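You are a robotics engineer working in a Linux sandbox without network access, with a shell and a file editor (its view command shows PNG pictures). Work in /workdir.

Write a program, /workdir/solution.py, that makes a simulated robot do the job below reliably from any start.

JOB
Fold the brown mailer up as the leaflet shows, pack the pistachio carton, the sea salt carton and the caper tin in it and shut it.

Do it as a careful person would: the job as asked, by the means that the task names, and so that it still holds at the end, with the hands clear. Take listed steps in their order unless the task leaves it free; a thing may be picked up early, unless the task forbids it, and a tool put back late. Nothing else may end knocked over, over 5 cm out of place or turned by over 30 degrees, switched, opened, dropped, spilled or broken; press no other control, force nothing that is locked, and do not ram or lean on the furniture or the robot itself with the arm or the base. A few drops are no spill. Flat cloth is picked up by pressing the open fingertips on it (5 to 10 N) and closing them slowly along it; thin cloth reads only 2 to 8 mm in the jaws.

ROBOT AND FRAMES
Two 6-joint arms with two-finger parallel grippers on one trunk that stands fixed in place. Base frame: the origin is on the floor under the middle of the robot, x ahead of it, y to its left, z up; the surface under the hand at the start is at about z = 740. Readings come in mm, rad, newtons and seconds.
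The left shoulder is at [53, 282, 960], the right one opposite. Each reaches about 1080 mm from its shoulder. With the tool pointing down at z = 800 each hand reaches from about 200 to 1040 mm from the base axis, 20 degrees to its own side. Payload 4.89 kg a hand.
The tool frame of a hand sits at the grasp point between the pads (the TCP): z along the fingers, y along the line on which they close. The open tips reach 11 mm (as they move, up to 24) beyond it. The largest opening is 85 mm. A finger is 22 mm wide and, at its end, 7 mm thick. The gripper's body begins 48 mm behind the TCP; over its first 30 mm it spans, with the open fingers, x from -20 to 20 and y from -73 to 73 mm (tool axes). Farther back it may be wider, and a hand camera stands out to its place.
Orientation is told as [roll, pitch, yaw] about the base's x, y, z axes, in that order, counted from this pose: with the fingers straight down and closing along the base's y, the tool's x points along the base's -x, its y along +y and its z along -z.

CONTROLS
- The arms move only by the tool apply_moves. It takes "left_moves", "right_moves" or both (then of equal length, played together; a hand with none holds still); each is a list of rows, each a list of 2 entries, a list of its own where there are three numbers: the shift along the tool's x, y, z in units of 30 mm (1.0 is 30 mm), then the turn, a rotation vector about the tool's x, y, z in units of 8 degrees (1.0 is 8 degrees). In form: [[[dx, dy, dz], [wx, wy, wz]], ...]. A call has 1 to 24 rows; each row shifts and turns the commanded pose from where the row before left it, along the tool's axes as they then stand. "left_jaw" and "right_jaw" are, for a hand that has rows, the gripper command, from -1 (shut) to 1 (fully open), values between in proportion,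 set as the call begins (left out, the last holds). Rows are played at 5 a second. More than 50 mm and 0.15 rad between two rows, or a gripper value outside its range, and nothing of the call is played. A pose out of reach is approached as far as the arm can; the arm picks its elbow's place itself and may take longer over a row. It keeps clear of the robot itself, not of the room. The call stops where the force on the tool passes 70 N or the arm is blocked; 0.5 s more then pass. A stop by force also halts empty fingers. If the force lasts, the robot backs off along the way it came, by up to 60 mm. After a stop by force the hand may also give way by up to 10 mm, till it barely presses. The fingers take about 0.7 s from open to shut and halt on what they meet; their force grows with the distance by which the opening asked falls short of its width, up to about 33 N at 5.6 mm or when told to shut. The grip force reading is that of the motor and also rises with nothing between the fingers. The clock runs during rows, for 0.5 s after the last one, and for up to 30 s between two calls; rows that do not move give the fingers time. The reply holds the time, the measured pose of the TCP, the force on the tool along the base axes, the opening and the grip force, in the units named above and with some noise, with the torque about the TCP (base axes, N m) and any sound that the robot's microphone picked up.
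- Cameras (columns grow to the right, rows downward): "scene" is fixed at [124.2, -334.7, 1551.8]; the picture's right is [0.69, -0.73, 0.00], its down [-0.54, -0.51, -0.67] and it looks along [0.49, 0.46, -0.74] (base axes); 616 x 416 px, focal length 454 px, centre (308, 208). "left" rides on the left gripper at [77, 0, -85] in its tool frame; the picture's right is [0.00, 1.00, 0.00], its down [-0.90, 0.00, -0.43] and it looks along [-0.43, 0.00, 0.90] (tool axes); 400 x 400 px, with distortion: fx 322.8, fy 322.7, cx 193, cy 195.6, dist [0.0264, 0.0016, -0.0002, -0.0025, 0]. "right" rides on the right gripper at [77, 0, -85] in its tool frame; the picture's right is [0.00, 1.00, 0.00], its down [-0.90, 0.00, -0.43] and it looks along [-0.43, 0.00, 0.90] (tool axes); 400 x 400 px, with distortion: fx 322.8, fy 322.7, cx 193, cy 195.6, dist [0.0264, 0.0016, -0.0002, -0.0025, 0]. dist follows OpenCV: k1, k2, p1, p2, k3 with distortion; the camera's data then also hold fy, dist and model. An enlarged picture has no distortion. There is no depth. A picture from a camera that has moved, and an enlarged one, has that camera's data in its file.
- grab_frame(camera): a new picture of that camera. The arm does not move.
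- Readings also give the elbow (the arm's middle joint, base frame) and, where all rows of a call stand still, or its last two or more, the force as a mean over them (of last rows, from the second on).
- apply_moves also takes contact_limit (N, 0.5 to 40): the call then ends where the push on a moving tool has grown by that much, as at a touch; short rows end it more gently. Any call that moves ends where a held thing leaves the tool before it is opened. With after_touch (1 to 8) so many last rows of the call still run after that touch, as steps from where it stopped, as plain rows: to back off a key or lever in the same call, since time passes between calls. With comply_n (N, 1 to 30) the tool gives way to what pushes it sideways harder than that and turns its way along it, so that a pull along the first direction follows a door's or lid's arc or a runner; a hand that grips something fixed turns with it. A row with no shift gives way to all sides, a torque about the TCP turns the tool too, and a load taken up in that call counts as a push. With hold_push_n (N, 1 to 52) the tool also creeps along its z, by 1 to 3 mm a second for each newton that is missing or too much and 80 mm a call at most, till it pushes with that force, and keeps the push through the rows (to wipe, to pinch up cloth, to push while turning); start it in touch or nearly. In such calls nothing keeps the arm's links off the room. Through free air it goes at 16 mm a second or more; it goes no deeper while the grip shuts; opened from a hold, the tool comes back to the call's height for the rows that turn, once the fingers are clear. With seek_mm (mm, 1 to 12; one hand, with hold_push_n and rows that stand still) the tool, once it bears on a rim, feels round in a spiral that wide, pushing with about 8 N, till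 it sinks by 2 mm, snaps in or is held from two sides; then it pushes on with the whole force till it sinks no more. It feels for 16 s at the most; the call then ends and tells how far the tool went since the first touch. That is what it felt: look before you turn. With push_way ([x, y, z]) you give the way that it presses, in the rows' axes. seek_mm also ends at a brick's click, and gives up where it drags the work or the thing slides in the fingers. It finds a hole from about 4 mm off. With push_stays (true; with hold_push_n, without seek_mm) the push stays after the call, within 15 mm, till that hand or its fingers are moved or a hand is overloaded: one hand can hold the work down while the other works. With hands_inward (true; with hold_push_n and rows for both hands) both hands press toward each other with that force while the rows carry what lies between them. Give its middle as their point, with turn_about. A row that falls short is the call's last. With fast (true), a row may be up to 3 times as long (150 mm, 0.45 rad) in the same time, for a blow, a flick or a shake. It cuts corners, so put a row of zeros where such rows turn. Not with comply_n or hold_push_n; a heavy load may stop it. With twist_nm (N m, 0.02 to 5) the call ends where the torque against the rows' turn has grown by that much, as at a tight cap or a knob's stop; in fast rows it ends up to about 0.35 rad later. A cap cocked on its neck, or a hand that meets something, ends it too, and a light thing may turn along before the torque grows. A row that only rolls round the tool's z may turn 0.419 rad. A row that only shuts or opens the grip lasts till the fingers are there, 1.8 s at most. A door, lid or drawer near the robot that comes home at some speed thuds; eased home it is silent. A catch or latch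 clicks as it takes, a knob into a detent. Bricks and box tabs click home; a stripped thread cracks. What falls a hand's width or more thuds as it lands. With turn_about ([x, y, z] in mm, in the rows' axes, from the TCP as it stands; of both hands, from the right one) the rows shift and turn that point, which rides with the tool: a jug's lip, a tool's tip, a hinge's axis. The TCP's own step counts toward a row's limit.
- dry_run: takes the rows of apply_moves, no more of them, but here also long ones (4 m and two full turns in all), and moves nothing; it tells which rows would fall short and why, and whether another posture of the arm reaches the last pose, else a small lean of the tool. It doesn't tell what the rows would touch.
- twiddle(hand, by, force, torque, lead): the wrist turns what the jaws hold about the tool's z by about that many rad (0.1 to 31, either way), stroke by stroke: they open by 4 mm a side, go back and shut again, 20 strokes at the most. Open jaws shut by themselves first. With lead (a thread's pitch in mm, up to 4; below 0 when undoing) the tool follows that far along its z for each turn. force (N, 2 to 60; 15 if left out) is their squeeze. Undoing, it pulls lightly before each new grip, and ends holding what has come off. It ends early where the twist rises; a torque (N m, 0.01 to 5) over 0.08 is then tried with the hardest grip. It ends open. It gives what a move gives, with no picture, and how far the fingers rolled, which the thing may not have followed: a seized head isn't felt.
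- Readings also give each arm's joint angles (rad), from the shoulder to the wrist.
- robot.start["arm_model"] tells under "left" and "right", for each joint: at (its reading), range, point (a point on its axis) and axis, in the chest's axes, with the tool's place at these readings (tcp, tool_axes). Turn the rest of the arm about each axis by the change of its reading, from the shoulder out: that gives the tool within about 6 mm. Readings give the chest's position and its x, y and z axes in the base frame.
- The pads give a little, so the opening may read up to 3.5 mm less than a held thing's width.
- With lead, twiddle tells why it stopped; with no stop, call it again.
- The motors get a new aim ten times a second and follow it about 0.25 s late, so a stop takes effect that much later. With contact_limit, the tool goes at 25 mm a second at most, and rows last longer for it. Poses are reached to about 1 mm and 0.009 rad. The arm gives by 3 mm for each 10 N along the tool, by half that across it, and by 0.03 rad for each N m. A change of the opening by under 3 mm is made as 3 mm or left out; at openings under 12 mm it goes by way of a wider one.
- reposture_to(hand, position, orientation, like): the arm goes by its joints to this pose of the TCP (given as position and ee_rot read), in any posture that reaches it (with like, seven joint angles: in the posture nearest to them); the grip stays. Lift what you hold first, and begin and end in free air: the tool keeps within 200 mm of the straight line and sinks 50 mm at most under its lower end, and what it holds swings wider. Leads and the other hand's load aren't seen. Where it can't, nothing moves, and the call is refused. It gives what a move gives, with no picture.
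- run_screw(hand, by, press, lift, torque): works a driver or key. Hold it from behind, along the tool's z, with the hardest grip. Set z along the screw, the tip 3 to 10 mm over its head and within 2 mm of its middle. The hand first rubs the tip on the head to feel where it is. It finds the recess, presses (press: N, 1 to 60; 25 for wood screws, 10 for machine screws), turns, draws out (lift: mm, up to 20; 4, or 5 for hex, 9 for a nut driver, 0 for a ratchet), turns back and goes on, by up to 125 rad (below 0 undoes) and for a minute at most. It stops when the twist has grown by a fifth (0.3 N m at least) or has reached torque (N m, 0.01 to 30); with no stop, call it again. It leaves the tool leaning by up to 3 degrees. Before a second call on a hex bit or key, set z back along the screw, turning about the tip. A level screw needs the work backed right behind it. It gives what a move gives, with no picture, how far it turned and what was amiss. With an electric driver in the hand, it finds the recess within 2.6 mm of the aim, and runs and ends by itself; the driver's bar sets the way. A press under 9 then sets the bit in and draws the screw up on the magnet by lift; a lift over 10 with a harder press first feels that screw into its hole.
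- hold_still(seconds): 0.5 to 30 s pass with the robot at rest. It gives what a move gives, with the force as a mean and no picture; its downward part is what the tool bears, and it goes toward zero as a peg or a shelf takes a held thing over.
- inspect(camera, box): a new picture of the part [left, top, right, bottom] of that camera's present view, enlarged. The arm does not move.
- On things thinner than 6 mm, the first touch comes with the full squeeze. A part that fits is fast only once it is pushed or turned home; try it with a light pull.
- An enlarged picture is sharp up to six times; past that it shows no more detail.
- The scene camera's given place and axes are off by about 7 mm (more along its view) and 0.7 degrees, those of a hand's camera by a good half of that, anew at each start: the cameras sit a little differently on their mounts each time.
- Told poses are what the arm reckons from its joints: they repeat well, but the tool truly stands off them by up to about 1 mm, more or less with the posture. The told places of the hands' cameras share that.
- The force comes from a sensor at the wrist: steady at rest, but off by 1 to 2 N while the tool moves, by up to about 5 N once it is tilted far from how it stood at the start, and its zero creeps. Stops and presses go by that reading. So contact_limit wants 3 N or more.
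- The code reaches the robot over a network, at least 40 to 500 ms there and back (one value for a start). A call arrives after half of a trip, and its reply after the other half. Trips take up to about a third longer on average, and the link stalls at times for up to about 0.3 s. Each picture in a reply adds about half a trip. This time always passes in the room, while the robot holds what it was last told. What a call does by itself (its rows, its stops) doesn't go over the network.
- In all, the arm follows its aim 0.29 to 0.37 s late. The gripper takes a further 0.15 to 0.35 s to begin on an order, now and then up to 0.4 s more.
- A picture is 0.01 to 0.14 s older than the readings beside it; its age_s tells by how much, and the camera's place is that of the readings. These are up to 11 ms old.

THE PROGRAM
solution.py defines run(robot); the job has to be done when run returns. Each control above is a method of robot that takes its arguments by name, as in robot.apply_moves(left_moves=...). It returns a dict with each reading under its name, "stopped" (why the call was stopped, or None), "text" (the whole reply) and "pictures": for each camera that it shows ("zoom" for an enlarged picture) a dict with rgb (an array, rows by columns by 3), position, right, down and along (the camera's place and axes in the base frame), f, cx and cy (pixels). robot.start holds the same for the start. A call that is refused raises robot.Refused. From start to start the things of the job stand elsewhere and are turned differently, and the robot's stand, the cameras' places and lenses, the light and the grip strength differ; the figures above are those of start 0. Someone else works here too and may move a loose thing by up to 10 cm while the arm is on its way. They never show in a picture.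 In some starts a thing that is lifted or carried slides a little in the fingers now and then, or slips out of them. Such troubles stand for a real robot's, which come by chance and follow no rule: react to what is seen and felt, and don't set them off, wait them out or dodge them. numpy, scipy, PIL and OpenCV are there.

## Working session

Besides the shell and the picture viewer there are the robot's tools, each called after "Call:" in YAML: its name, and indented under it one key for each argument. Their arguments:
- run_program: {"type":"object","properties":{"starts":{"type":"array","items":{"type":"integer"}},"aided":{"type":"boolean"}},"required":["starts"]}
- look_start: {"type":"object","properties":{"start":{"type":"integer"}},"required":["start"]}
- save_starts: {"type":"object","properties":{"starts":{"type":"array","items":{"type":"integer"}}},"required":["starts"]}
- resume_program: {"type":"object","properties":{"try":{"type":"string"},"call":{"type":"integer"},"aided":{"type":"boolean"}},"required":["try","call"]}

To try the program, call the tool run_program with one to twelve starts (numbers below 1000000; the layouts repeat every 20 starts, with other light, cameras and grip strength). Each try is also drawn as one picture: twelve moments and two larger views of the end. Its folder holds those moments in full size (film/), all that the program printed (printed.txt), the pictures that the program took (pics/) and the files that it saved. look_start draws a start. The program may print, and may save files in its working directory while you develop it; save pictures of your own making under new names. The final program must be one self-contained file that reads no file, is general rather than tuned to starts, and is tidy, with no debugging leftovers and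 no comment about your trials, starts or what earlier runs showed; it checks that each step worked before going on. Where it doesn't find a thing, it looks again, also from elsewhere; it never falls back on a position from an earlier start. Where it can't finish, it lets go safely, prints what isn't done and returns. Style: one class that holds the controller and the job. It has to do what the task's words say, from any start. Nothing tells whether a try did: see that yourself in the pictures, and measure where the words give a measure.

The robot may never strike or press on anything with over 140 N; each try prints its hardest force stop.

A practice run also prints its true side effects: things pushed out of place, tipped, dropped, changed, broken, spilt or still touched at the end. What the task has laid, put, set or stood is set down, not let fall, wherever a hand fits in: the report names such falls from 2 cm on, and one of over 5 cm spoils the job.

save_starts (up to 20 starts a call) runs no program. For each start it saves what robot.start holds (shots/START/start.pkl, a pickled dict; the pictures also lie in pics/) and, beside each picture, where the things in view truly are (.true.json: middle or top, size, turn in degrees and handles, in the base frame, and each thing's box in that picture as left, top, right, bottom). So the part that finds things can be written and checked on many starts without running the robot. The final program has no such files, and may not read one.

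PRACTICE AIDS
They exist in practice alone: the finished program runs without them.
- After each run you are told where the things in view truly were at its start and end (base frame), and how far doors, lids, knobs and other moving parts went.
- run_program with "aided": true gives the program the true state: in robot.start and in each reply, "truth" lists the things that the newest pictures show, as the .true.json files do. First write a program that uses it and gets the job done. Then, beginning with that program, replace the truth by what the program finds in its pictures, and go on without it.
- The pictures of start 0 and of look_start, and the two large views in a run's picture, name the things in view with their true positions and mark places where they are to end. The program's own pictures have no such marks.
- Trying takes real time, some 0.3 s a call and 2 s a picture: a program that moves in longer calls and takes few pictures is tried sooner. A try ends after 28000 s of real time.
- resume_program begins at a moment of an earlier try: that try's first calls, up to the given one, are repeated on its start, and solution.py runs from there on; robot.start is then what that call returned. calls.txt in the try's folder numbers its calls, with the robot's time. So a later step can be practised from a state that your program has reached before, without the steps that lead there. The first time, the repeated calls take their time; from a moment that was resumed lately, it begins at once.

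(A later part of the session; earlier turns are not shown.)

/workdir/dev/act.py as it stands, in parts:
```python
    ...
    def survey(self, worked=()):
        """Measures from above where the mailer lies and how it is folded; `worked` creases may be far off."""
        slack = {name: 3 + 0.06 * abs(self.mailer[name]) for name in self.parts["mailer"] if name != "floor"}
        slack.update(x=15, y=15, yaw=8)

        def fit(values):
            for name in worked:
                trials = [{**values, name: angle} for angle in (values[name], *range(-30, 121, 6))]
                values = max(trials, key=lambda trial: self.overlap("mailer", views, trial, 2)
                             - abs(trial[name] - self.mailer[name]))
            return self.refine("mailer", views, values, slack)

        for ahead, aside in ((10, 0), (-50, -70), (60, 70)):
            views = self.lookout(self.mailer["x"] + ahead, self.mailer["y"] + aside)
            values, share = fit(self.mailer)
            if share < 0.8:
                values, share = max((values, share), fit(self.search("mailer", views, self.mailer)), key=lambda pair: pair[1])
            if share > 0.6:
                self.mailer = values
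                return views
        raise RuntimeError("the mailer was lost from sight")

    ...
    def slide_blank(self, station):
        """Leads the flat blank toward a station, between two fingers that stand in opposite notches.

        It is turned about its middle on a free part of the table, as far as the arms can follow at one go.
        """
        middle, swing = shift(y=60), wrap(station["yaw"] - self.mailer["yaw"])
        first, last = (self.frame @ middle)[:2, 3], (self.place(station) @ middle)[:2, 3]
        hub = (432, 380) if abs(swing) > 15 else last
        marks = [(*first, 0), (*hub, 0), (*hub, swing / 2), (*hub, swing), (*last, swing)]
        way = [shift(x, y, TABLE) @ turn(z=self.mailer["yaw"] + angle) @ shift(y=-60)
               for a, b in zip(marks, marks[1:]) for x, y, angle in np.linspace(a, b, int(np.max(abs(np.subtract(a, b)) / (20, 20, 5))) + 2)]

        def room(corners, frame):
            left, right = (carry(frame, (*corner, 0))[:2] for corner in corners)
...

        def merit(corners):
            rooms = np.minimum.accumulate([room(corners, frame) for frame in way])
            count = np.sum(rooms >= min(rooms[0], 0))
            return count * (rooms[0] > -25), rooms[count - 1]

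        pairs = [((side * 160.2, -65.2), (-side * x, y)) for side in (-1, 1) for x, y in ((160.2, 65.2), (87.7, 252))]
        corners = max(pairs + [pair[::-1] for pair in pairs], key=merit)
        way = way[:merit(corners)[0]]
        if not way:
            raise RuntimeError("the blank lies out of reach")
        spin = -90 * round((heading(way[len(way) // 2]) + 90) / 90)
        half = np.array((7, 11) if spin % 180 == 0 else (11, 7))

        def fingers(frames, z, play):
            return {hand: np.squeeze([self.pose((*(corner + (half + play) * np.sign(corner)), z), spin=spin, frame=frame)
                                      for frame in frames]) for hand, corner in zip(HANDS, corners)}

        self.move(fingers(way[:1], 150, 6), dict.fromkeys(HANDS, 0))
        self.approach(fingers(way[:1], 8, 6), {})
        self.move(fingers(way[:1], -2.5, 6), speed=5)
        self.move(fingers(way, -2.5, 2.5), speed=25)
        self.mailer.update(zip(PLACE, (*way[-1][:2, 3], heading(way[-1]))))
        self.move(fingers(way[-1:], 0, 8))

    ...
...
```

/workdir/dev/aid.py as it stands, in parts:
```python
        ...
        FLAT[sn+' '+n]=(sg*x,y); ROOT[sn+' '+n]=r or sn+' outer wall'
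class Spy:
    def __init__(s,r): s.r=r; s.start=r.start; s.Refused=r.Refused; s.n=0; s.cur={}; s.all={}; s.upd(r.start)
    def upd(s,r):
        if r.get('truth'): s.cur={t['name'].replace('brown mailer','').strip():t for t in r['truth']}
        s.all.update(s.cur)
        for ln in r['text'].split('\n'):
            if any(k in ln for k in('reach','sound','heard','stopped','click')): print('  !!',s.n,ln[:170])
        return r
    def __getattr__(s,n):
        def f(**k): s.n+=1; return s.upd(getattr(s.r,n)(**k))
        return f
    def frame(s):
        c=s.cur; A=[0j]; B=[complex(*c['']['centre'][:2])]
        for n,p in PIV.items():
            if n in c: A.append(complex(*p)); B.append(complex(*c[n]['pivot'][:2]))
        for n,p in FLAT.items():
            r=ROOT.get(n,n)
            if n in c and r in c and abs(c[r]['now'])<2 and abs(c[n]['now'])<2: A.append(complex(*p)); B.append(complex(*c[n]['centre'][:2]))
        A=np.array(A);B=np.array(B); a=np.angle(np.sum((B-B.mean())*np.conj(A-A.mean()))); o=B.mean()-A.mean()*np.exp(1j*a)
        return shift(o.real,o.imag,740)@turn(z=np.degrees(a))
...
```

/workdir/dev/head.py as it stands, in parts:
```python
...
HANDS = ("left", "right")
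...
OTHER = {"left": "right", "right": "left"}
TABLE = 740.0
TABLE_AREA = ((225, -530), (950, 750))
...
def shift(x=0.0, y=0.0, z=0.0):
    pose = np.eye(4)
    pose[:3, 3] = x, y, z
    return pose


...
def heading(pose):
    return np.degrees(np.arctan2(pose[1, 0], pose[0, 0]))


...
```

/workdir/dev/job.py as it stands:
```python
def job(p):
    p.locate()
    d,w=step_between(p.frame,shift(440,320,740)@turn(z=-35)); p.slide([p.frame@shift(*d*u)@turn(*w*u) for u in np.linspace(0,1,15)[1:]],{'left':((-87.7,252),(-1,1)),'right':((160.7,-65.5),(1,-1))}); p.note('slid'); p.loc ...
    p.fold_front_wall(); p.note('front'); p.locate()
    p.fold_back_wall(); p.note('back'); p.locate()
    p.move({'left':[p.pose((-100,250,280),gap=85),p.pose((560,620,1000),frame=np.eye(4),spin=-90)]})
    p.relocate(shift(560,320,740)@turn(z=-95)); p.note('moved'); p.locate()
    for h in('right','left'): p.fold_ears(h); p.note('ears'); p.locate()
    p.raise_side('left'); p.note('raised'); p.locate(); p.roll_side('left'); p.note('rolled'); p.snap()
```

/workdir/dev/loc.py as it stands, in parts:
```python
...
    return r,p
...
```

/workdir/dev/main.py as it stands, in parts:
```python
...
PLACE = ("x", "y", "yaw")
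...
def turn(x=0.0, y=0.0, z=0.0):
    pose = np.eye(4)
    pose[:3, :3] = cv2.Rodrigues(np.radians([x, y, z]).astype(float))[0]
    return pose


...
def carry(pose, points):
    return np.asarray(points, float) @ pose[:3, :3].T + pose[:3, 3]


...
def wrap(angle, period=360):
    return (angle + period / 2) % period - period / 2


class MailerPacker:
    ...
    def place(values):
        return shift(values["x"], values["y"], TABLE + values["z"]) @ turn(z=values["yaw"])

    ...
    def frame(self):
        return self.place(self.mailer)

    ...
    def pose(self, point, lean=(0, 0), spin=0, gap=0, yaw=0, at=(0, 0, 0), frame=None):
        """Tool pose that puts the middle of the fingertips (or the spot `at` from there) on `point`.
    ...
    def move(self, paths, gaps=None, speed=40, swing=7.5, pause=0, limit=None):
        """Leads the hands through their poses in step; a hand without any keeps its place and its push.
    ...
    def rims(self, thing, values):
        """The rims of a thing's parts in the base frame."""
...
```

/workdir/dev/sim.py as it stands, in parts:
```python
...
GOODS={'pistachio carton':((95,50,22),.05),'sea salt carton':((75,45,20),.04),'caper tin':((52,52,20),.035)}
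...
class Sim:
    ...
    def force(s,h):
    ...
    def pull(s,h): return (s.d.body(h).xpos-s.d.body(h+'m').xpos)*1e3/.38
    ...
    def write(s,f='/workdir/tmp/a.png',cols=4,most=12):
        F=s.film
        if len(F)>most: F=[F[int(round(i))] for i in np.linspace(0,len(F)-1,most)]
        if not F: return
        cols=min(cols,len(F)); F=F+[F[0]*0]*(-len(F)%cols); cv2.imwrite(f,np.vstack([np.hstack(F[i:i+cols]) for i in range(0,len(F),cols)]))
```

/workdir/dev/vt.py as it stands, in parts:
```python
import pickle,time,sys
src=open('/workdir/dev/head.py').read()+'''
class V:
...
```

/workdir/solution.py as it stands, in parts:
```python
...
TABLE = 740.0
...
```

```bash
        raise RuntimeError("the mailer could not be moved into place")

    def fold(self, station, creases, leeway, action, *arguments):
        """Repeats an action until its creases stay folded to within `leeway` of their angles."""
        for self.retries in range(6):
            self.bring(station)
            self.attempt(action, *arguments, creases=creases)
            if all(self.mailer[name] > angle - leeway for name, angle in creases.items()):
                return
        raise RuntimeError(f"the {' and '.join(creases)} would not stay folded")

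    def fold_box(self):
        self.find_blank()
        self.fold(WALL_STATION, {"front wall": 89}, 7, self.fold_front_wall)
        self.fold(WALL_STATION, {"back wall": 89}, 7, self.fold_back_wall)
        for hand in HANDS[::-1]:
            self.fold(SIDE_STATION, {f"{hand} back ear": 85, f"{hand} front ear": 85}, 25, self.fold_ears, hand)
        for hand in HANDS:
            self.fold(SIDE_STATION, {f"{hand} outer wall": 44}, 12, self.raise_side, hand)
        for hand in HANDS[::-1]:
            creases = {f"{hand} {part}": 90 for part in ("outer wall", "wall top", "inner wall")}
            self.fold(SIDE_STATION, creases, 10, self.roll_side, hand)

    def packed(self, name, views):
        return self.spot_good(name, views, CARD) and np.all(abs(self.in_box(name)[:2, 3]) < (80, 50))

    def pack_goods(self):
        for name in GOODS:
            for _ in range(6):
                self.bring(LID_STATION)
                if self.packed(name, self.attempt(self.pack, name)):
                    break
            else:
                raise RuntimeError(f"the {name} could not be put in")
            for _ in range(3 if name == "pistachio carton" else 0):
                if self.packed(name, self.attempt(self.shove, name)) and self.in_box(name)[0, 3] < -54:
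                    break

    def close_lid(self):
        for hand in HANDS[::-1]:
            self.fold(LID_STATION, {f"{hand} lid wing": 93}, 10, self.fold_wing, hand)
        self.fold(LID_STATION, {"tuck flap": 35}, 15, self.fold_tuck)
        self.fold(LID_STATION, {"lid": 90, "tuck flap": 90}, 8, self.shut)

    def work(self):
        stages = {"folding the box": self.fold_box, "packing the goods": self.pack_goods, "shutting the lid": self.close_lid}
        for done, stage in enumerate(stages.values()):
            try:
                stage()
            except (RuntimeError, self.robot.Refused) as why:
                with suppress(self.robot.Refused):
                    self.withdraw()
                print(f"Not done: {', '.join(list(stages)[done:])} ({why}).")
                return
        print("The mailer is folded, packed and shut.")


def run(robot):
    MailerPacker(robot).work()
E
cat > dev/mk.py <<'E'
"""python3 dev/mk.py [final | JOB [RUN CALL]]: builds dev/main.py and solution.py (final, or with the logging harness and a noted call's state)"""
import sys,pickle,glob
R=lambda *ns:''.join(open(f'/workdir/dev/{n}.py').read() for n in ns)
s=R('head','ctl','see','act'); open('/workdir/dev/main.py','w').write(s)
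if len(sys.argv)>1:
    if sys.argv[1]!='final': s+=R('aid',sys.argv[1])
    if len(sys.argv)>2:
        K=pickle.load(open(glob.glob(f'/workdir/runs/{sys.argv[2]}/kept.pkl')[0],'rb')); n=int(sys.argv[3]); s+=f'\nRESUME=({n},{K[n]!r})\n'
    open('/workdir/solution.py','w').write(s)
E
python3 - <<'E'
s=open('/workdir/dev/sim.py').read()
s=s.replace("right_jaw=None,fast=False):\n        st=s.st;","right_jaw=None,fast=False,contact_limit=None):\n        F0={h:s.pull(h) for h in('left','right')}; st=s.st;")
s=s.replace("""            if s.filming and s.rows%s.filming==0: s.shot()
""","""            if s.filming and s.rows%s.filming==0: s.shot()
            for h,rows in mv.items():
                if np.abs(rows[i]).max()>1e-6 and (np.linalg.norm(s.pull(h))>70 or contact_limit and min(np.linalg.norm(s.pull(h)-F0[h]),np.linalg.norm(s.force(h)))>contact_limit):
                    for g in mv: b=s.d.body(g); st['cmd'][g]=(b.xpos*1e3,b.xmat.reshape(3,3).copy()); st['off'][g]=np.zeros(3); s.setm(g,*st['cmd'][g])
                    s.advance(.4); return {**s.reply(),'stopped':f'force on {h}'}
""")
s=s.replace("print('   click',h)","s.text='click'").replace("r={'stopped':None,'text':'',","t,s.text=s.text,''; r={'stopped':None,'text':t,").replace("    class Refused(Exception): pass\n","    class Refused(Exception): pass\n    text=''\n")
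s=s.replace("    def truth(s):","""    def dry_run(s,**k):
        (h,rows),=k.items(); h=h[:-6]; p,R=s.st['cmd'][h]; q=s.st['q'][h]; ok=True; lo,hi=np.array(ARM[h]['range']).T
        for d,w in rows:
            for u in np.linspace(0,1,12)[1:]:
                P,Q=p+R@np.array(d)*30*u,R@rv(np.radians(np.array(w)*8),u); q,e=ik(h,q,P,Q); ok&=e<1e-3 and bool(np.all(np.delete((q>lo)&(q<hi),2)))
            p,R=P,Q; W=p-260*R[:,2]; ok&=np.hypot(W[0]-60,abs(W[1]-(420 if h=='left' else -420)))>285-(p[2]-770)*.4
        return {'text':'every row is in reach' if ok else 'would fall short'}
    def grab_frame(s,camera):
        if camera=='scene': o=np.array([124.2,-334.7,1551.8]); A=np.array([[.6856,-.728,0],[-.5406,-.5091,-.6698],[.4876,.4592,-.7426]]); f,W,H=454,616,416
        else:
            b=s.d.body(camera); R=b.xmat.reshape(3,3); o=b.xpos*1e3+R@[77,0,-85]; A=np.array([[0,1,0],[-.9018,0,-.4321],[-.4321,0,.9018]])@R.T; f,W,H=322,400,400
        im=np.full((H*2,W*2,3),(200,197,190),'u1'); L=[]
        for i,n in enumerate(s.gn):
            if n.startswith('m_') or n in GOODS or n=='board':
                ty=s.m.geom_type[i]; z=s.m.geom_size[i]
                if ty==7: j=s.m.geom_dataid[i]; V=s.m.mesh_vert[s.m.mesh_vertadr[j]:][:s.m.mesh_vertnum[j]]
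                elif ty==6: V=np.array([(a,b,c) for a in(-1,1) for b in(-1,1) for c in(-1,1)])*z
                else: V=np.array([(.024*np.cos(a),.024*np.sin(a),.01) for a in np.arange(0,6.28,.2)])
                V=((V@s.d.geom_xmat[i].reshape(3,3).T+s.d.geom_xpos[i])*1e3-o)@A.T; F=V[V[:,2]>10]; B=V[V[:,2]<=10]
                if len(F)==0: continue
                V=np.array(list(F)+[a+(b-a)*(a[2]-10)/(a[2]-b[2]) for a in F for b in B])
                col={'p':(150,197,103),'s':(100,140,197),'c':(228,198,87),'b':(150,70,62),'m':(200,168,128)}[n[0]]
                L.append((-1e4 if n=='board' else -9e3 if n=='m_' else -np.linalg.norm(V.mean(0))+(0 if n[0]!='m' or 'outer' in n or 'inner' in n or 'top' in n or n=='m_lid' else -500),cv2.convexHull(np.rint(((V[:,:2]/V[:,2:]*f+[W/2,H/2])*2+.5)*16).astype('i4')),col))
        for _,P,c in sorted(L,key=lambda l:l[0]): cv2.fillConvexPoly(im,P,c,shift=4)
        return {'pictures':{camera:dict(rgb=cv2.resize(im,(W,H),interpolation=cv2.INTER_AREA),position=o,right=A[0],down=A[1],along=A[2],f=f,cx=W/2,cy=H/2)}}
    def truth(s):""")
s=s.replace("s.arms(); s.start=s.reply()","s.arms(); s.start=s.reply(); s.start['pictures']=s.grab_frame('scene')['pictures']")
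open('/workdir/dev/sim.py','w').write(s)
E
cat > dev/loc.py <<'E'
import sys,os,pickle,json,glob,numpy as np
os.system('python3 /workdir/dev/mk.py') if not os.environ.get('NOMK') else 0
sys.path.insert(0,'/workdir/dev'); np.set_printoptions(precision=1,suppress=True,linewidth=200)
from sim import Sim
import main; from main import *
cv2.setNumThreads(1)
AB=lambda n:''.join(w[0] for w in n.split()) if ' ' in n else n
class L(MailerPacker):
    stop=None; tag='x'; count=0
    def true(s):
        M,a,g=s.robot.truth(); return {**a,'x':M[0,3],'y':M[1,3],'yaw':heading(M)}
    def attempt(s,action,*a,**k):
        name=action.__name__+''.join('_'+x[:4] for x in a if isinstance(x,str)); s.keep(f'{s.tag}_{name}')
        if name==s.stop: raise SystemExit
        try: return super().attempt(action,*a,**k)
        finally:
            s.robot.report(name); T=s.true(); e=' '.join(f'{AB(n)}{wrap(s.mailer[n]-v):+.0f}' for n,v in T.items() if abs(wrap(s.mailer[n]-v))>(1.2 if n in PLACE else 5))
            if e: print('      vision off:',e)
    def keep(s,n): pickle.dump((s.robot.save(),{k:v for k,v in s.__dict__.items() if k not in('robot','state','parts','stop','tag')}),open(f'/workdir/tmp/st/{n}.pkl','wb'))
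def layout(i):
    T={t['name']:t for f in glob.glob(f'/workdir/shots/{i}/**/*.true.json',recursive=True) for t in (lambda j:j if isinstance(j,list) else j['things'])(json.load(open(f)))}
    P=lambda n:(*T[n]['centre'][:2],T[n]['yaw'])
    return dict(mp=P('brown mailer'),board=P('red parts board' if 'red parts board' in T else 'sea salt carton'),leaf=P('mailer leaflet') if 'mailer leaflet' in T else (900,290,-90))
def make(i,n=None,**k):
    r=Sim(**{**layout(i),**k}); p=L(r); p.tag=str(i)
    if n: b,d=pickle.load(open(f'/workdir/tmp/st/{i}_{n}.pkl','rb')); r.load(b); p.__dict__.update(d); p.state=r.start; r.near={}; r.touch={}; p.tag='x'
    return r,p
if __name__=='__main__':
    for i in sys.argv[1].split(','):
        r,p=make(int(i)); p.stop=(sys.argv+[None])[2]; print('== layout',i)
        try: p.work()
        except SystemExit: pass
E
mkdir -p tmp/st; export OMP_NUM_THREADS=1; time python3 dev/loc.py 11
```

```text
== layout 11
Broke off slide blank: force on right
slide_blank t=30 #11 M=[395.3 325.7 741.3   0.    0.  -61. ]  Fmax [47, 95]  
      vision off: lfe+6
slide_blank t=54 #20 M=[436.8 323.4 741.3   0.    0.  -35.8]  Fmax [38, 41]  
fold_front_wall t=119 #36 M=[439.9 327.7 741.3   0.    0.  -35.8] fw=91(150) Fmax [54, 16] LR=22[cam/block@31] 
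fold_back_wall t=196 #56 M=[442.4 323.7 741.3  -0.    0.  -35.2] bw=91(149) Fmax [14, 35] rlim=6[j3@37] 
slide_box t=213 #64 M=[560.4 321.7 741.3  -0.    0.  -94.9]  Fmax [0, 3]  
fold_ears_righ t=247 #74  rbe=89(164) rfe=89(164) Fmax [45, 5] lcard=7[w3/left_lid_wing@68] rcard=10[block/right_lid_wing@71] r.link>R_front_ear:4
fold_ears_left t=280 #84  lbe=88(162) lfe=88(164) Fmax [5, 49] lcard=9[block/left_lid_wing@80] lleafl=2[block/leaflet@78] l.link>L_front_ear:4
      vision off: lfe-5 rfe-6
raise_side_left t=312 #98 M=[560.5 320.2 741.3  -0.   -0.  -94.9] low=43(88) Fmax [10, 44]  r.link>front_wall:0 l.link>L_lid_wing:7
      vision off: lfe-7 rfe-8
raise_side_righ t=345 #112 M=[560.5 322.2 741.3  -0.   -0.  -94.9] row=44(89) Fmax [47, 14]  l.link>front_wall:0 r.link>R_lid_wing:6
      vision off: lfe-8 rfe-9
roll_side_righ t=388 #130 M=[560.7 323.5 741.3  -0.   -0.  -94.9] row=90(91) rwt=90(105) riw=90(92) Fmax [36, 36] lcard=4[cam/left_inner_wall@128] rcard=2[block/lid@117] l.link>front_wall:1
      vision off: lfe-10
roll_side_left t=430 #148 M=[560.5 322.4 741.3  -0.   -0.  -94.9] low=90(91) lwt=90(105) liw=90(92) Fmax [39, 35] lcard=3[block/tuck_flap@135] r.link>front_wall:1
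slide_box t=447 #156 M=[521.1 199.9 741.3  -0.   -0.  -89.9]  Fmax [0, 12]  
pack_pist t=487 #171   Fmax [0, 4]  
      vision off: rwt-5
shove_pist t=511 #179   Fmax [0, 1]  
      vision off: lwt-6 rwt-6
pack_sea  t=551 #194   Fmax [0, 4] rcard=4[block/tuck_flap@187] 
      vision off: lwt-7 rwt-8
pack_cape t=591 #209   Fmax [0, 3]  
      vision off: lwt-8 rwt-9
fold_wing_righ t=626 #225  rlw=91(166) Fmax [7, 4]  r.inl>lid:1
      vision off: lwt-9 rwt-9
fold_wing_left t=662 #241 M=[519.9 199.8 741.3  -0.   -0.  -89.8] llw=90(165) Fmax [5, 11]  l.inl>lid:1
      vision off: lwt-9 rwt-9
fold_tuck t=695 #254 M=[524.5 207.6 741.3   0.   -0.  -88.9] tf=32(66) Fmax [3, 16] lcard=11[cam/left_lid_wing@251] l.inl>back_wall:3 r.knuck>tuck_flap:14
      vision off: lwt-9 rwt-10
shut t=745 #275 M=[524.9 208.9 741.3   0.   -0.  -88.9] lid=42(76) tf=57(108) Fmax [4, 62]  l.inl>back_wall:0
      vision off: lbe-6 llw-49 lwt-9 rbe-6 rlw-52 rwt-10
Broke off shut: the lid jams
shut t=781 #289 M=[532.  207.1 741.3   0.   -0.  -87.8] lid=43(80) Fmax [7, 31]  l.inl>back_wall:7
      vision off: llw-35 lwt-9 rlw-34 rwt-10
Broke off shut: the lid jams
shut t=818 #303 M=[539.3 206.  741.3   0.   -0.  -86.6]  Fmax [6, 34]  l.inl>back_wall:6
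      vision off: llw-34 lwt-9 rlw-33 rwt-10
Broke off slide box: the mailer is no longer where it was
slide_box t=826 #307 M=[567.5 211.7 741.3   0.   -0.  -81.1]  Fmax [0, 2]  
      vision off: llw-33 lwt-9 rlw-33 rwt-10
Broke off slide box: the mailer is no longer where it was
slide_box t=835 #311 M=[595.8 220.9 741.3   0.   -0.  -75.4]  Fmax [0, 3]  
      vision off: llw-32 lwt-10 rlw-33 rwt-10
Broke off slide box: the mailer is no longer where it was
slide_box t=843 #315 M=[622.5 231.6 741.3   0.   -0.  -70.1]  Fmax [0, 2]  
      vision off: llw-31 lwt-10 rlw-31 rwt-10
Broke off slide box: the mailer is no longer where it was
slide_box t=851 #319 M=[647.5 245.4 741.3   0.   -0.  -64.5]  Fmax [0, 2]  
      vision off: llw-31 lwt-10 rlw-27 rwt-10
Broke off slide box: the mailer is no longer where it was
slide_box t=860 #323 M=[657.9 254.2 741.3   0.   -0.  -65.2]  Fmax [0, 4]  
      vision off: llw-33 lwt-10 rlw-26 rwt-11
Broke off slide box: the mailer is no longer where it was
slide_box t=868 #327 M=[660.5 257.7 741.3   0.   -0.  -67.3]  Fmax [0, 4]  
      vision off: llw-35 lwt-11 rlw-26 rwt-11
Broke off slide box: the mailer is no longer where it was
slide_box t=877 #331 M=[662.9 260.7 741.3   0.   -0.  -69.2] lid=45(82) Fmax [0, 4]  
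      vision off: llw-35 lwt-11 rlw-26 rwt-11
Broke off slide box: the mailer is no longer where it was
slide_box t=885 #335 M=[665.7 263.9 741.3   0.   -0.  -71.2]  Fmax [0, 4]  
      vision off: llw-35 lwt-11 rlw-26 rwt-12
Not done: shutting the lid (the mailer could not be moved into place).
real	1m33.909s
user	1m33.512s
sys	0m0.166s
```

```bash
cd /workdir && cp dev/aid.py dev/aid_v1.py && python3 - <<'E'
s=open('dev/aid.py').read()
s=s[:s.index('class Spy')]+'''AB=lambda n:''.join(w[0] for w in n.split()) if ' ' in n else n
class Spy:
    def __init__(s,r): s.r=r; s.start=r.start; s.Refused=r.Refused; s.n=0; s.cur={}; s.all={}; s.log=[]; s.upd(r.start,'start',{})
    def upd(s,r,n,k):
        if r.get('truth'): s.cur={t['name'].replace('brown mailer','').strip():t for t in r['truth']}
        s.all.update(s.cur)
        import inspect; where=[f'{f.function}:{f.lineno}' for f in inspect.stack(0)[2:7]]
        s.log.append(dict(n=s.n,call=n,where=where,camera=k.get('camera'),state={a:b for a,b in r.items() if a not in('pictures','truth','arm_model')},truth=dict(s.cur)))
        for ln in r['text'].split('\\n'):
            if any(k in ln for k in('out of reach','sound','heard','stopped','click')) and n!='dry_run' and 'left the tool' not in ln: print('  !!',s.n,ln[:130])
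        return r
    def __getattr__(s,n):
        def f(**k): s.n+=1; return s.upd(getattr(s.r,n)(**k),n,k)
        return f
class Noted(MailerPacker):
    old={}; looks=[]
    def dump(s):
        KEPT[s.robot.n]=pickle.dumps({k:v for k,v in s.__dict__.items() if k not in('robot','state','parts')}); pickle.dump(KEPT,open('kept.pkl','wb'))
        pickle.dump((s.robot.log,s.looks),open('log.pkl','wb'))
    def mark(s,kind,*a): s.looks.append((kind,s.robot.n,a,pickle.dumps({k:v for k,v in s.__dict__.items() if k not in('robot','state','parts')})))
    def survey(s,*a): s.mark('survey',*a); return super().survey(*a)
    def glance(s,*a): s.mark('glance',*a); return super().glance(*a)
    def find_blank(s): super().find_blank(); s.note('found')
    def attempt(s,action,*a,**k):
        try: return super().attempt(action,*a,**k)
        finally: s.note(action.__name__+''.join('_'+x[:4] for x in a if isinstance(x,str)))
    def note(s,tag):
        c={}
        for l in s.robot.log[-2:]: c.update(l['truth'])
        o=''; m=s.mailer
        if '' in c:
            t=(*c['']['centre'][:2],c['']['yaw']); e=[wrap(m[k]-v) for k,v in zip(PLACE,t)]
            if np.abs(np.subtract(t,s.old.get('',0))).max()>2: o+=' M=%.0f,%.0f,%.0f'%t; s.old['']=t
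            if np.abs(e).max()>1.8: o+=' OFF(%.1f,%.1f,%.1f)'%tuple(e)
            for n,t in sorted(c.items()):
                if 'now' in t and abs(t['now']-s.old.get(n,0))>3.5: o+=f" {AB(n)}={t['now']:.0f}"+(f"(saw {m[n]:.0f})" if abs(m[n]-t['now'])>4 else ''); s.old[n]=t['now']
                if n in GOODS:
                    if n in s.old and np.abs(np.subtract(t['centre'],s.old[n])).max()>6: o+=' %s@%.0f,%.0f,%.0f/%.0f'%(AB(n),*carry(np.linalg.inv(s.frame),t['centre']),wrap(t['yaw']-m['yaw'],180))
                    s.old[n]=t['centre']
        else:
            for n,v in m.items():
                if abs(v-s.old.get(n,0))>5: o+=f' {AB(n)}~{v:.0f}'; s.old[n]=v
        s.dump(); print(f"#{s.robot.n} t={s.state['time_s']:.0f} {tag}{o}")
def run(robot):
    p=Noted(Spy(robot))
    if RESUME: p.robot.n=RESUME[0]; p.__dict__.update(pickle.loads(RESUME[1]))
    try: job(p)
    except Exception:
        import traceback; print(traceback.format_exc()[-900:])
    p.dump(); print(' '*3000)
'''
open('dev/aid.py','w').write(s)
open('dev/job.py','w').write('''def job(p):
    note=p.note; seen={}
    def limited(tag):
        note(tag); seen[tag]=seen.get(tag,0)+1
        if seen[tag]>=(6 if 'slide' in tag else 3): raise ValueError('enough')
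    Noted.note=lambda s,tag:limited(tag)
    p.work()
''')
s=open('dev/act.py').read()
s=s.replace('''        slack = {name: 3 + 0.06 * abs(self.mailer[name]) for name in self.parts["mailer"] if name != "floor"}
''','''        slack = {name: 3 + 0.06 * abs(self.mailer[name]) for name in self.parts["mailer"]
                 if name in worked or not name.endswith(("floor", "wall top", "inner wall"))}
''')
open('dev/act.py','w').write(s)
s=open('dev/sim.py').read()
s=s.replace("np.linalg.norm(s.pull(h))>70 or","min(np.linalg.norm(s.pull(h)),np.linalg.norm(s.force(h)))>100 or")
open('dev/sim.py','w').write(s)
E
export OMP_NUM_THREADS=1; python3 dev/mk.py job; export NOMK=1; (python3 dev/loc.py 0,1,2,3,4,5,6,7,8,9 fold_front_wall > tmp/l1.txt 2>&1 & python3 dev/loc.py 10,11,12,13,14,15,16,17,18,19 fold_front_wall > tmp/l2.txt 2>&1; wait); cat tmp/l1.txt tmp/l2.txt | sed 's/741.3 *-\?0\. *-\?0\.//' | grep -v 'vision off: [a-z]*e[+-][0-9]$'
```

```text
== layout 0
Broke off slide blank: force on left
slide_blank t=25 #11 M=[584.4 230.  741.8   0.1  -0.  -99.2] tf=45(45) lbe=3(3) rbe=2(2) Fmax [126, 40]  
      vision off: tf-44
Broke off slide blank: force on left
slide_blank t=37 #16   Fmax [129, 0] lleafl=10[block/leaflet@13] 
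      vision off: tf-45
Broke off slide blank: force on left
slide_blank t=55 #24 M=[583.5 231.6 741.8   0.1  -0.  -99.5] tf=47(47) Fmax [128, 61]  
      vision off: tf-46
Broke off slide blank: force on left
slide_blank t=69 #30   Fmax [183, 0] lleafl=7[block/leaflet@27] 
Broke off slide blank: force on left
slide_blank t=87 #38 M=[582.5 233.4 741.8   0.1  -0.  -99.8] tf=48(48) Fmax [126, 41]  
Broke off slide blank: force on left
slide_blank t=99 #43   Fmax [129, 0] lleafl=10[block/leaflet@40] 
Broke off slide blank: force on left
slide_blank t=113 #49 M=[ 581.6  235.   741.8    0.1   -0.  -100.2]  Fmax [138, 0] lleafl=9[block/leaflet@46] 
Broke off slide blank: force on left
slide_blank t=127 #55 M=[ 581.1  235.9  741.8    0.1   -0.  -100.3] tf=50(50) Fmax [136, 0] lleafl=8[block/leaflet@52] 
Not done: folding the box, packing the goods, shutting the lid (the mailer could not be moved into place).
== layout 1
slide_blank t=33 #13 M=[377.9 354.9   -65.3]  Fmax [39, 45] LR=-25[up/w3@8] rbody=29[linka/beam@8] 
slide_blank t=57 #22 M=[431.3 325.    -37. ]  Fmax [34, 36]  
== layout 2
Broke off slide blank: force on left
slide_blank t=25 #11 M=[ 488.9  141.1  743.    -0.    -0.4 -103.7]  Fmax [162, 71]  
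Broke off slide blank: force on left
slide_blank t=43 #19 M=[ 485.6  168.   743.3    0.2   -0.8 -108.3] tf=-2(3) Fmax [132, 21]  
Broke off slide blank: force on left
slide_blank t=61 #27 M=[ 478.1  192.1    -112.4] tf=0(3) Fmax [154, 17]  
slide_blank t=86 #36 M=[376.3 355.6   -65.2]  Fmax [53, 46] LR=-5[sho/w3@32] 
slide_blank t=109 #45 M=[432.9 324.4   -36.8]  Fmax [13, 40]  
== layout 3
slide_blank t=35 #13 M=[430.9 326.2   -37.2]  Fmax [56, 48]  
== layout 4
slide_blank t=34 #13 M=[482.1 352.3    66.4]  Fmax [53, 47]  
slide_blank t=57 #22 M=[450.8 323.     17.4]  Fmax [37, 45]  
slide_blank t=79 #31 M=[422.1 317.2   -15.4]  Fmax [43, 17] LR=-51[up/cam@30] rbody=34[linka/beam@29] 
slide_blank t=101 #40 M=[432.6 322.7   -35.9]  Fmax [48, 44]  
== layout 5
Broke off slide blank: force on left
slide_blank t=22 #9 M=[587.5 267.7 742.    0.1  -0.  -83.9] tf=49(49) lbe=2(3) rbe=2(3) Fmax [124, 0] lleafl=11[block/leaflet@6] 
      vision off: tf-49
Broke off slide blank: force on left
slide_blank t=36 #15   Fmax [102, 0] lleafl=10[block/leaflet@12] 
      vision off: tf-49
Broke off slide blank: force on left
slide_blank t=49 #21  tf=50(50) Fmax [116, 0] lleafl=10[block/leaflet@18] 
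      vision off: tf-50
Broke off slide blank: force on left
slide_blank t=63 #27 M=[586.5 266.7 742.    0.1  -0.  -83.8]  Fmax [129, 0] lleafl=9[block/leaflet@24] 
      vision off: tf-51
Broke off slide blank: force on left
slide_blank t=77 #33  tf=52(52) Fmax [146, 0] lleafl=9[block/leaflet@30] 
      vision off: tf-52
Broke off slide blank: force on left
slide_blank t=91 #39 M=[585.7 265.8 741.9   0.2  -0.  -83.6]  Fmax [159, 0] lleafl=9[block/leaflet@36] 
      vision off: tf-52
Broke off slide blank: force on left
slide_blank t=105 #45   Fmax [172, 0] lleafl=9[block/leaflet@42] 
      vision off: tf-53
Broke off slide blank: force on left
slide_blank t=119 #51 M=[584.9 264.9 741.9   0.2  -0.  -83.5] tf=54(54) Fmax [156, 0] lleafl=9[block/leaflet@48] 
      vision off: tf-53
Not done: folding the box, packing the goods, shutting the lid (the mailer could not be moved into place).
== layout 6
slide_blank t=40 #15 M=[546.2 231.  806.8  29.5  -0.1 -99.2] bw=-60(117) tf=30(63) Fmax [84, 49] lleafl=11[block/leaflet@7] r.link>:2 r.link>R_outer_wall:0
      vision off: bw+60 tf-30 x-106 y+89 yaw+64
Not done: folding the box, packing the goods, shutting the lid (the mailer was lost from sight).
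== layout 7
slide_blank t=35 #13 M=[430.7 326.    -37.3]  Fmax [45, 41]  
== layout 8
slide_blank t=38 #15 M=[536.4 215.3 799.   26.2  -0.  -93.9] bw=-53(107) tf=26(59) Fmax [65, 83]  
      vision off: bw+53 tf-26 x-96 y+105 yaw+59
Not done: folding the box, packing the goods, shutting the lid (the mailer was lost from sight).
== layout 9
slide_blank t=30 #12 M=[437.8 315.    -33.8]  Fmax [36, 33]  
== layout 10
slide_blank t=32 #12 M=[430.8 325.6   -37.4]  Fmax [55, 39]  
== layout 11
slide_blank t=35 #13 M=[442.3 316.  757.3   8.2  -1.6 -37. ] fw=5(19) bw=5(17) lid=-25(66) rfe=-8(34) row=-2(15) Fmax [47, 95] lcard=-0[cam/left_back_ear@9] l.link>L_lid_wing:4 r.link>R_inner_wall:1 l.cam>L_back_ear:1
      vision off: bw+18 low+9 rfe+7 rlw+16 row+8
== layout 12
slide_blank t=35 #13 M=[430.7 326.2   -37.2]  Fmax [51, 35]  
== layout 13
slide_blank t=30 #12 M=[420.4 325.5   -10.6]  Fmax [38, 45] LR=-56[sho/cam@11] rbody=37[linka/beam@10] 
slide_blank t=52 #21 M=[427.9 324.1   -36.8]  Fmax [42, 38]  
== layout 14
slide_blank t=30 #12 M=[437.7 313.9   -33.7]  Fmax [50, 49]  
== layout 15
Broke off slide blank: force on right
slide_blank t=26 #11 M=[556.7 100.3 741.6  -0.    0.2 -73.3] llw=7(9) rlw=49(50) Fmax [56, 172]  
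Broke off slide blank: force on right
slide_blank t=44 #19 M=[555.6 100.9 741.6   0.    0.2 -73.6] rlw=52(53) Fmax [8, 179]  
Broke off slide blank: force on right
slide_blank t=62 #27 M=[535.9  96.9 742.3   0.3   0.3 -74. ] llw=1(9) rfe=2(16) rlw=60(61) Fmax [7, 166]  
Broke off slide blank: the mailer is no longer where it was
slide_blank t=76 #32 M=[530.4 104.1 742.6   0.6   0.  -75.7] lid=-2(4) rlw=34(66) Fmax [0, 0]  
Broke off slide blank: force on right
slide_blank t=94 #40 M=[527.6 112.5 742.6   0.6   0.  -77.4]  Fmax [53, 129]  
Broke off slide blank: force on right
slide_blank t=112 #48 M=[525.  121.6 742.6   0.6   0.  -79.1]  Fmax [46, 136]  
Broke off slide blank: force on right
slide_blank t=129 #56 M=[522.7 130.3 742.5   0.6   0.  -80.8]  Fmax [17, 119]  
Broke off slide blank: force on right
slide_blank t=147 #64 M=[520.6 138.9 742.5   0.6   0.  -82.4]  Fmax [49, 128]  
Not done: folding the box, packing the goods, shutting the lid (the mailer could not be moved into place).
== layout 16
slide_blank t=35 #13 M=[431.  325.9   -37.1]  Fmax [53, 43]  
== layout 17
slide_blank t=31 #12 M=[378.2 352.7   -64.9]  Fmax [52, 51] LR=20[sho/w3@8] 
slide_blank t=54 #21 M=[430.  328.1   -38. ]  Fmax [45, 40]  
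== layout 18
slide_blank t=32 #12 M=[ 380.7  392.5    -106.3]  Fmax [53, 36]  
slide_blank t=54 #21 M=[377.9 352.8   -67.4]  Fmax [38, 43] LR=-45[sho/cam@14] 
slide_blank t=78 #30 M=[431.3 325.5   -37.1]  Fmax [42, 37]  
== layout 19
slide_blank t=32 #12 M=[431.2 325.5   -37.4]  Fmax [39, 41]  
```

```bash
cd /workdir && python3 - <<'E'
s=open('dev/act.py').read()
a=s.index('        middle, swing = shift(y=60)'); b=s.index('        def merit')
s=s[:a]+'''        def middle(values):
            spots = np.concatenate(self.rims("mailer", values))[:, 0, :2]
            return (spots.min(0) + spots.max(0)) / 2

        swing = wrap(station["yaw"] - self.mailer["yaw"])
        turned = [{**self.mailer, "yaw": self.mailer["yaw"] + angle} for angle in np.linspace(0, swing, int(abs(swing) / 4) + 2)]
        way = [shift(*middle({**self.mailer, **station}) - middle(values)) @ self.place(values) for values in turned]
        offset = way[0][:2, 3] - self.frame[:2, 3]
        way[:1] = [shift(*offset * share) @ self.frame for share in np.linspace(0, 1, int(np.hypot(*offset) / 22) + 2)]

        def room(corners, frame):
            left, right = (carry(frame, (*corner, 0))[:2] for corner in corners)
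            bearing = np.degrees(np.arctan2(*(left - right)[::-1]))
            return min(3 * (68 - abs(wrap(bearing - 102))), left[0] - 250, right[0] - 250,
                       np.hypot(*left - ARM_BASE["left"]) - 320, np.hypot(*right - ARM_BASE["left"]) - 265,
                       290 - abs(np.hypot(*right - ARM_BASE["right"]) - 610))

'''+s[b:]
a=s.index('        spin = -90 * round'); b=s.index('        self.move(fingers(way[:1], 150')
s=s[:a]+'''
        def finger(hand, corner, frame, z, play):
            spin = 90 * round(({"left": -130, "right": -10}[hand] - heading(way[len(way) // 2])) / 90)
            half = np.array((7, 11) if spin % 180 == 0 else (11, 7))
            return self.pose((*(corner + (half + play) * np.sign(corner)), z), spin=spin, frame=frame)

        def fingers(frames, z, play):
            return {hand: np.squeeze([finger(hand, corner, frame, z, play) for frame in frames])
                    for hand, corner in zip(HANDS, corners)}

'''+s[b:]
s=s.replace('fingers(way, -2.5, 2.5)','fingers(way, -2.5, 1.5)')
open('dev/act.py','w').write(s)
s=open('dev/head.py').read()
s=s.replace('TABLE = 740.0','ARM_BASE = {"left": (60, 420), "right": (60, -420)}\nTABLE = 740.0')
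open('dev/head.py','w').write(s)
s=open('dev/loc.py').read()
s=s.replace("(900,290,-90))","(max(900,P('brown mailer')[0]+450),290,-90))")
open('dev/loc.py','w').write(s)
E
cat > dev/all.sh <<'E'
cd /workdir; export OMP_NUM_THREADS=1; python3 dev/mk.py; export NOMK=1; (python3 dev/loc.py $1 $3 > tmp/l1.txt 2>&1 & python3 dev/loc.py $2 $3 > tmp/l2.txt 2>&1; wait); cat tmp/l1.txt tmp/l2.txt | sed 's/741.3 *-\?0\. *-\?0\.//' | grep -v 'vision off: [a-z]*e[+-][0-9]$'
E
sh dev/all.sh 0,1,2,3,4,5,6,7,8,9 10,11,12,13,14,15,16,17,18,19 fold_front_wall | sed 's/slide_blank t=[0-9]* #[0-9]* M=//; s/Fmax//' | tr '\n' ' ' | sed 's/== layout/\n/g' | tr -s ' '
```

```text
 0 [432.4 327.5 -38.2] [41, 34] 
 1 [ 380.2 374. -112.1] [52, 51] [ 378.4 375.1 -110.7] [19, 20] llim=12[j3@17] [ 375.8 375.1 -108.6] [32, 21] llim=11[j3@26] [ 374.9 376.7 -109.1] [12, 8] llim=12[j3@35] slide_blank t=100 #48 [21, 22] slide_blank t=117 #57 [8, 16] slide_blank t=135 #66 [15, 12] slide_blank t=153 #75 [15, 17] Not done: folding the box, packing the goods, shutting the lid (the mailer could not be moved into place). 
 2 [431.3 328. -38.3] [49, 53] 
 3 [432. 327.2 -37.9] [54, 41] 
 4 [510.7 370.4 58.2] [51, 45] [446. 295.6 -9.4] [44, 32] LR=11[sho/linkb@21] [442.1 318.3 -34.8] [23, 22] 
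 5 [445.1 326.6 -39.7] [46, 51] 
 6 [383.3 376.7 -60.2] [55, 38] LR=23[sho/w3@8] [439.6 319.1 -35.1] [18, 43] 
 7 [445.1 326.8 -39.9] [51, 54] 
 8 [435.5 326.7 -37.2] [51, 44] 
 9 [439.8 315.2 -33.9] [23, 35] 
 10 [450.1 322.6 -38.8] [45, 38] 
 11 [403.1 300.7 -57. ] [53, 69] [438.9 324.8 756.7 5.3 -2.2 -36.9] bw=3(15) lid=-17(49) rfe=-11(35) row=-8(29) [35, 70] l.link>L_lid_wing:3 r.link>R_front_ear:1 r.link>R_outer_wall:3 vision off: bw+16 lid-8 lbe+11 low+6 rfe+10 rlw+19 row+12 
 12 [445.1 326.6 -39.7] [51, 41] 
 13 [444.9 297.3 -8.4] [36, 40] LR=11[sho/linkb@11] [440.4 317.5 -34. ] [45, 23] 
 14 [439.4 314.7 -33.9] [56, 38] 
 15 [445.7 326.3 -39.7] [38, 52] 
 16 [445.4 326.5 -39.8] [47, 39] 
 17 [432. 327.3 -37.9] [52, 53] 
 18 [ 380.8 373.9 -111.7] [39, 39] [ 378.3 374.9 -110.5] [19, 24] llim=12[j3@17] slide_blank t=65 #30 [16, 22] [ 374.9 375.3 -108.8] [15, 14] llim=11[j3@35] slide_blank t=100 #48 [8, 18] slide_blank t=118 #57 [18, 18] slide_blank t=135 #66 [8, 24] slide_blank t=153 #75 [12, 18] Not done: folding the box, packing the goods, shutting the lid (the mailer could not be moved into place). 
 19 [445.3 325.6 -39.7] [52, 47] 
```

```bash
cd /workdir && python3 - <<'E'
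s=open('dev/act.py').read()
s=s.replace('''        def middle(values):
            spots = np.concatenate(self.rims("mailer", values))[:, 0, :2]
            return (spots.min(0) + spots.max(0)) / 2
''','''        def far_side(values):
            x, y = np.concatenate(self.rims("mailer", values))[:, 0, :2].T
            return np.array((x.max(), y.mean()))
''').replace('middle({**self.mailer, **station}) - middle(values)','far_side({**self.mailer, **station}) - far_side(values)')
s=s.replace('''It is turned about its middle on a free part of the table, as far as the arms can follow at one go.''','''It is first shifted, then turned without reaching nearer to the leaflet, as far as the arms can follow.''')
s=s.replace('ARM_BASE["left"]) - 320','ARM_BASE["left"]) - 305')
open('dev/act.py','w').write(s)
E
sh dev/all.sh 0,1,2,4,6 11,13,17,18,19 fold_front_wall | sed 's/slide_blank t=[0-9]* #[0-9]* M=//; s/Fmax//' | tr '\n' ' ' | sed 's/== layout/\n/g' | tr -s ' '
cat > tmp/t.py <<'E'
import sys; sys.path.insert(0,'dev')
from loc import *
print(layout(11))
r,p=make(11); p.find_blank(); r.filming=4; r.view=((0,40,0),-90,80,900)
p.attempt(p.slide_blank,dict(x=440,y=320,yaw=-35,z=0)); r.film=r.film[4:16]; r.write()
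E
python3 tmp/t.py
```

```text
 0 [432.4 326.5 -38. ] [56, 48] 
 1 [ 378.5 378.9 -104.2] [23, 16] llim=8[j3@9] [384.1 340. -59.8] [27, 41] LR=1[sho/linkb@14] llim=10[j3@17] rbody=44[linkb/beam@16] [438.9 318.6 -35.4] [24, 48] 
 2 [431.8 326.6 -38. ] [52, 42] 
 4 [512.8 335.2 58.3] [56, 53] [439.6 314.7 -5.4] [44, 28] LR=-2[sho/linkb@21] llim=10[j3@18] [444.2 322.5 -34.8] [46, 44] 
 6 [389.5 338.2 -56.2] [50, 52] llim=10[j3@8] [440.1 317.9 -35. ] [25, 48] 
 11 [401.2 305. -58.3] [40, 51] [441.7 318.8 756.5 7.6 -0.6 -37.1] fw=3(16) bw=4(16) lid=-23(62) rfe=-4(24) row=-4(20) [30, 59] l.link>L_lid_wing:3 r.link>R_front_ear:2 vision off: bw+18 lid-6 low+10 rlw+11 row+6 
 13 [438.4 316.4 -4.4] [54, 33] LR=-1[sho/linkb@11] [441.1 318.5 -33.9] [25, 33] 
 17 [432.3 326.3 -37.9] [51, 53] 
 18 [ 379.7 378.3 -104. ] [37, 48] llim=8[j3@9] [384.1 340. -59.7] [31, 27] LR=3[sho/linkb@14] llim=10[j3@17] [438.4 318.9 -35.4] [24, 42] 
 19 [445.3 321.9 -39.7] [39, 38] {'mp': (406.0, 187.0, -90.0), 'board': (392.0, -206.0, -139.0), 'leaf': (837.0, 299.0, -77.0)}
slide_blank t=32 #12 M=[401.2 305.  741.3   0.    0.  -58.3]  Fmax [40, 51]  
```

View /workdir/tmp/a.png

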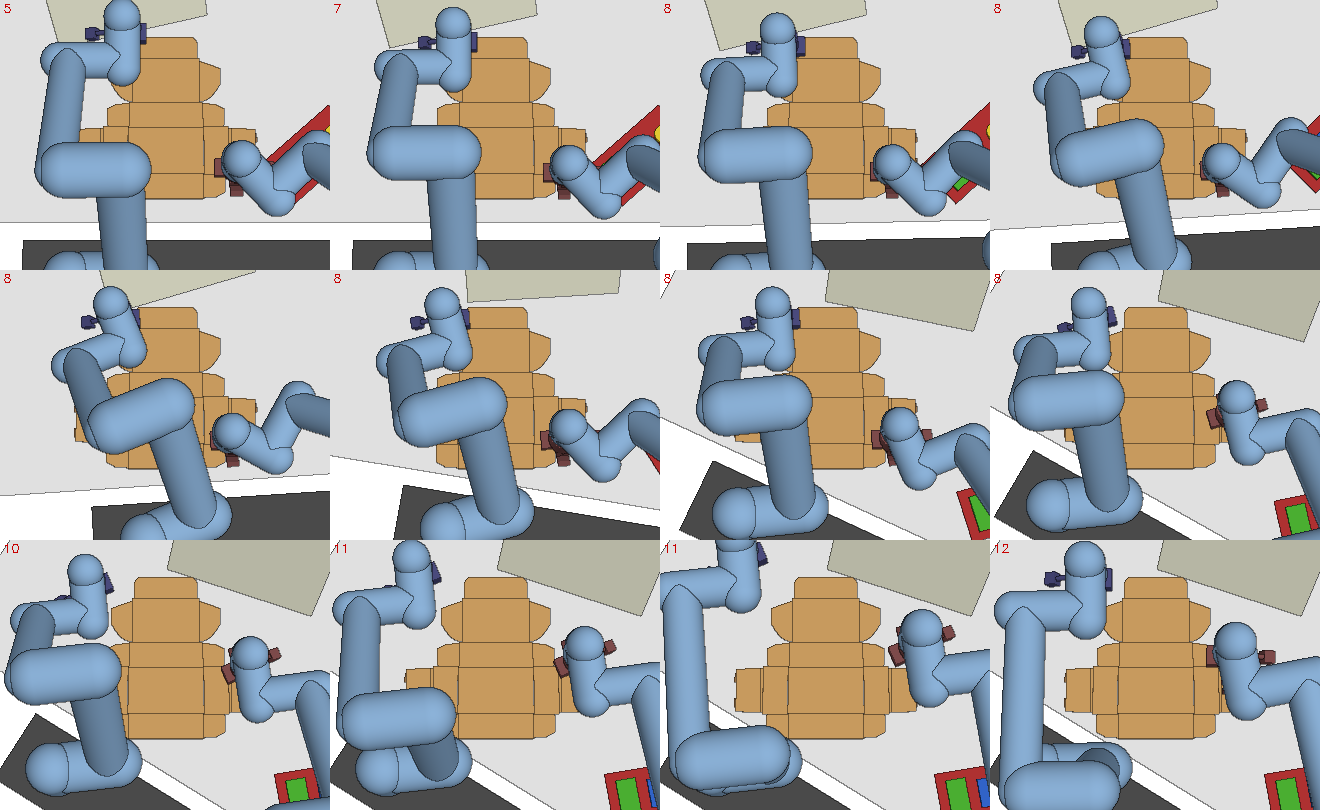

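```bash
cd /workdir && python3 - <<'E'
s=open('dev/act.py').read()
a=s.index('        def far_side'); b=s.index('        offset = way[0]')
s=s[:a]+'''        def turned(yaw):
            x, y = np.concatenate(self.rims("mailer", {**self.mailer, "x": 0, "y": 0, "yaw": yaw}))[:, 0, :2].T
            return shift(max(675 - x.max(), 190 - x.min()), 355 - y.mean(), TABLE) @ turn(z=yaw)

        swing = wrap(station["yaw"] - self.mailer["yaw"])
        way = [turned(self.mailer["yaw"] + angle) for angle in np.linspace(0, swing, int(abs(swing) / 4) + 1)[:-2]]
        way.append(self.place(station))
'''+s[b:]
s=s.replace('It is first shifted, then turned without reaching nearer to the leaflet, as far as the arms can follow.','It is shifted to the free strip between robot and leaflet and turned there, as far as the arms can follow.')
s=s.replace('ARM_BASE["left"]) - 265','ARM_BASE["left"]) - 275')
open('dev/act.py','w').write(s)
E
sh dev/all.sh 0,1,2,4,6 11,13,17,18,19 fold_front_wall | sed 's/slide_blank t=[0-9]* #[0-9]* M=//; s/Fmax//' | tr '\n' ' ' | sed 's/== layout/\n/g' | tr -s ' '
```

```text
 0 [431.9 325. -37.6] [55, 50] rbody=44[linkb/beam@8] 
 1 [ 363.3 371.3 -111.4] [55, 40] llim=9[j3@8] [ 360.2 371.3 -109.7] [33, 20] llim=8[j3@17] slide_blank t=64 #30 [6, 21] llim=10[j3@26] [ 359.5 373.1 -110.2] [7, 12] llim=10[j3@35] slide_blank t=100 #48 [21, 8] llim=11[j3@44] slide_blank t=117 #57 [8, 23] llim=11[j3@53] slide_blank t=135 #66 [21, 16] llim=11[j3@62] slide_blank t=152 #75 [8, 17] llim=11[j3@71] Not done: folding the box, packing the goods, shutting the lid (the mailer could not be moved into place). 
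 2 [432.1 324.7 -37.6] [35, 53] 
 4 [502.2 323.8 60.7] [57, 54] [437. 302.7 -11.9] [50, 28] LR=-3[sho/linkb@21] lbody=29[w2/up@18] llim=6[j3@18] rbody=41[linkb/beam@19] [442.2 318.9 -34.8] [51, 16] 
 6 [432.1 325.4 -37.7] [47, 34] rbody=36[linkb/beam@8] 
 11 [418.8 292.3 -45.9] [54, 54] [438.1 318.3 -35.4] [22, 54] 
 13 [432.3 302.7 -2.3] [54, 53] LR=3[sho/linkb@11] [439.2 315.7 -34. ] [50, 26] llim=11[j3@16] 
 17 [432. 325.2 -37.6] [26, 51] rbody=37[linkb/beam@8] 
 18 [ 363.2 370.1 -110.7] [54, 42] llim=9[j3@8] [ 362.5 372.8 -111.3] [19, 10] llim=11[j3@17] [ 358.9 371.2 -109.1] [19, 15] llim=8[j3@26] [ 358.4 372.4 -109.4] [12, 20] llim=10[j3@35] slide_blank t=100 #48 [21, 12] llim=10[j3@44] slide_blank t=117 #57 [8, 23] llim=10[j3@53] slide_blank t=135 #66 [9, 18] llim=10[j3@62] slide_blank t=152 #75 [15, 17] llim=10[j3@71] Not done: folding the box, packing the goods, shutting the lid (the mailer could not be moved into place). 
 19 [441.9 323.8 -38.5] [37, 39] 
```

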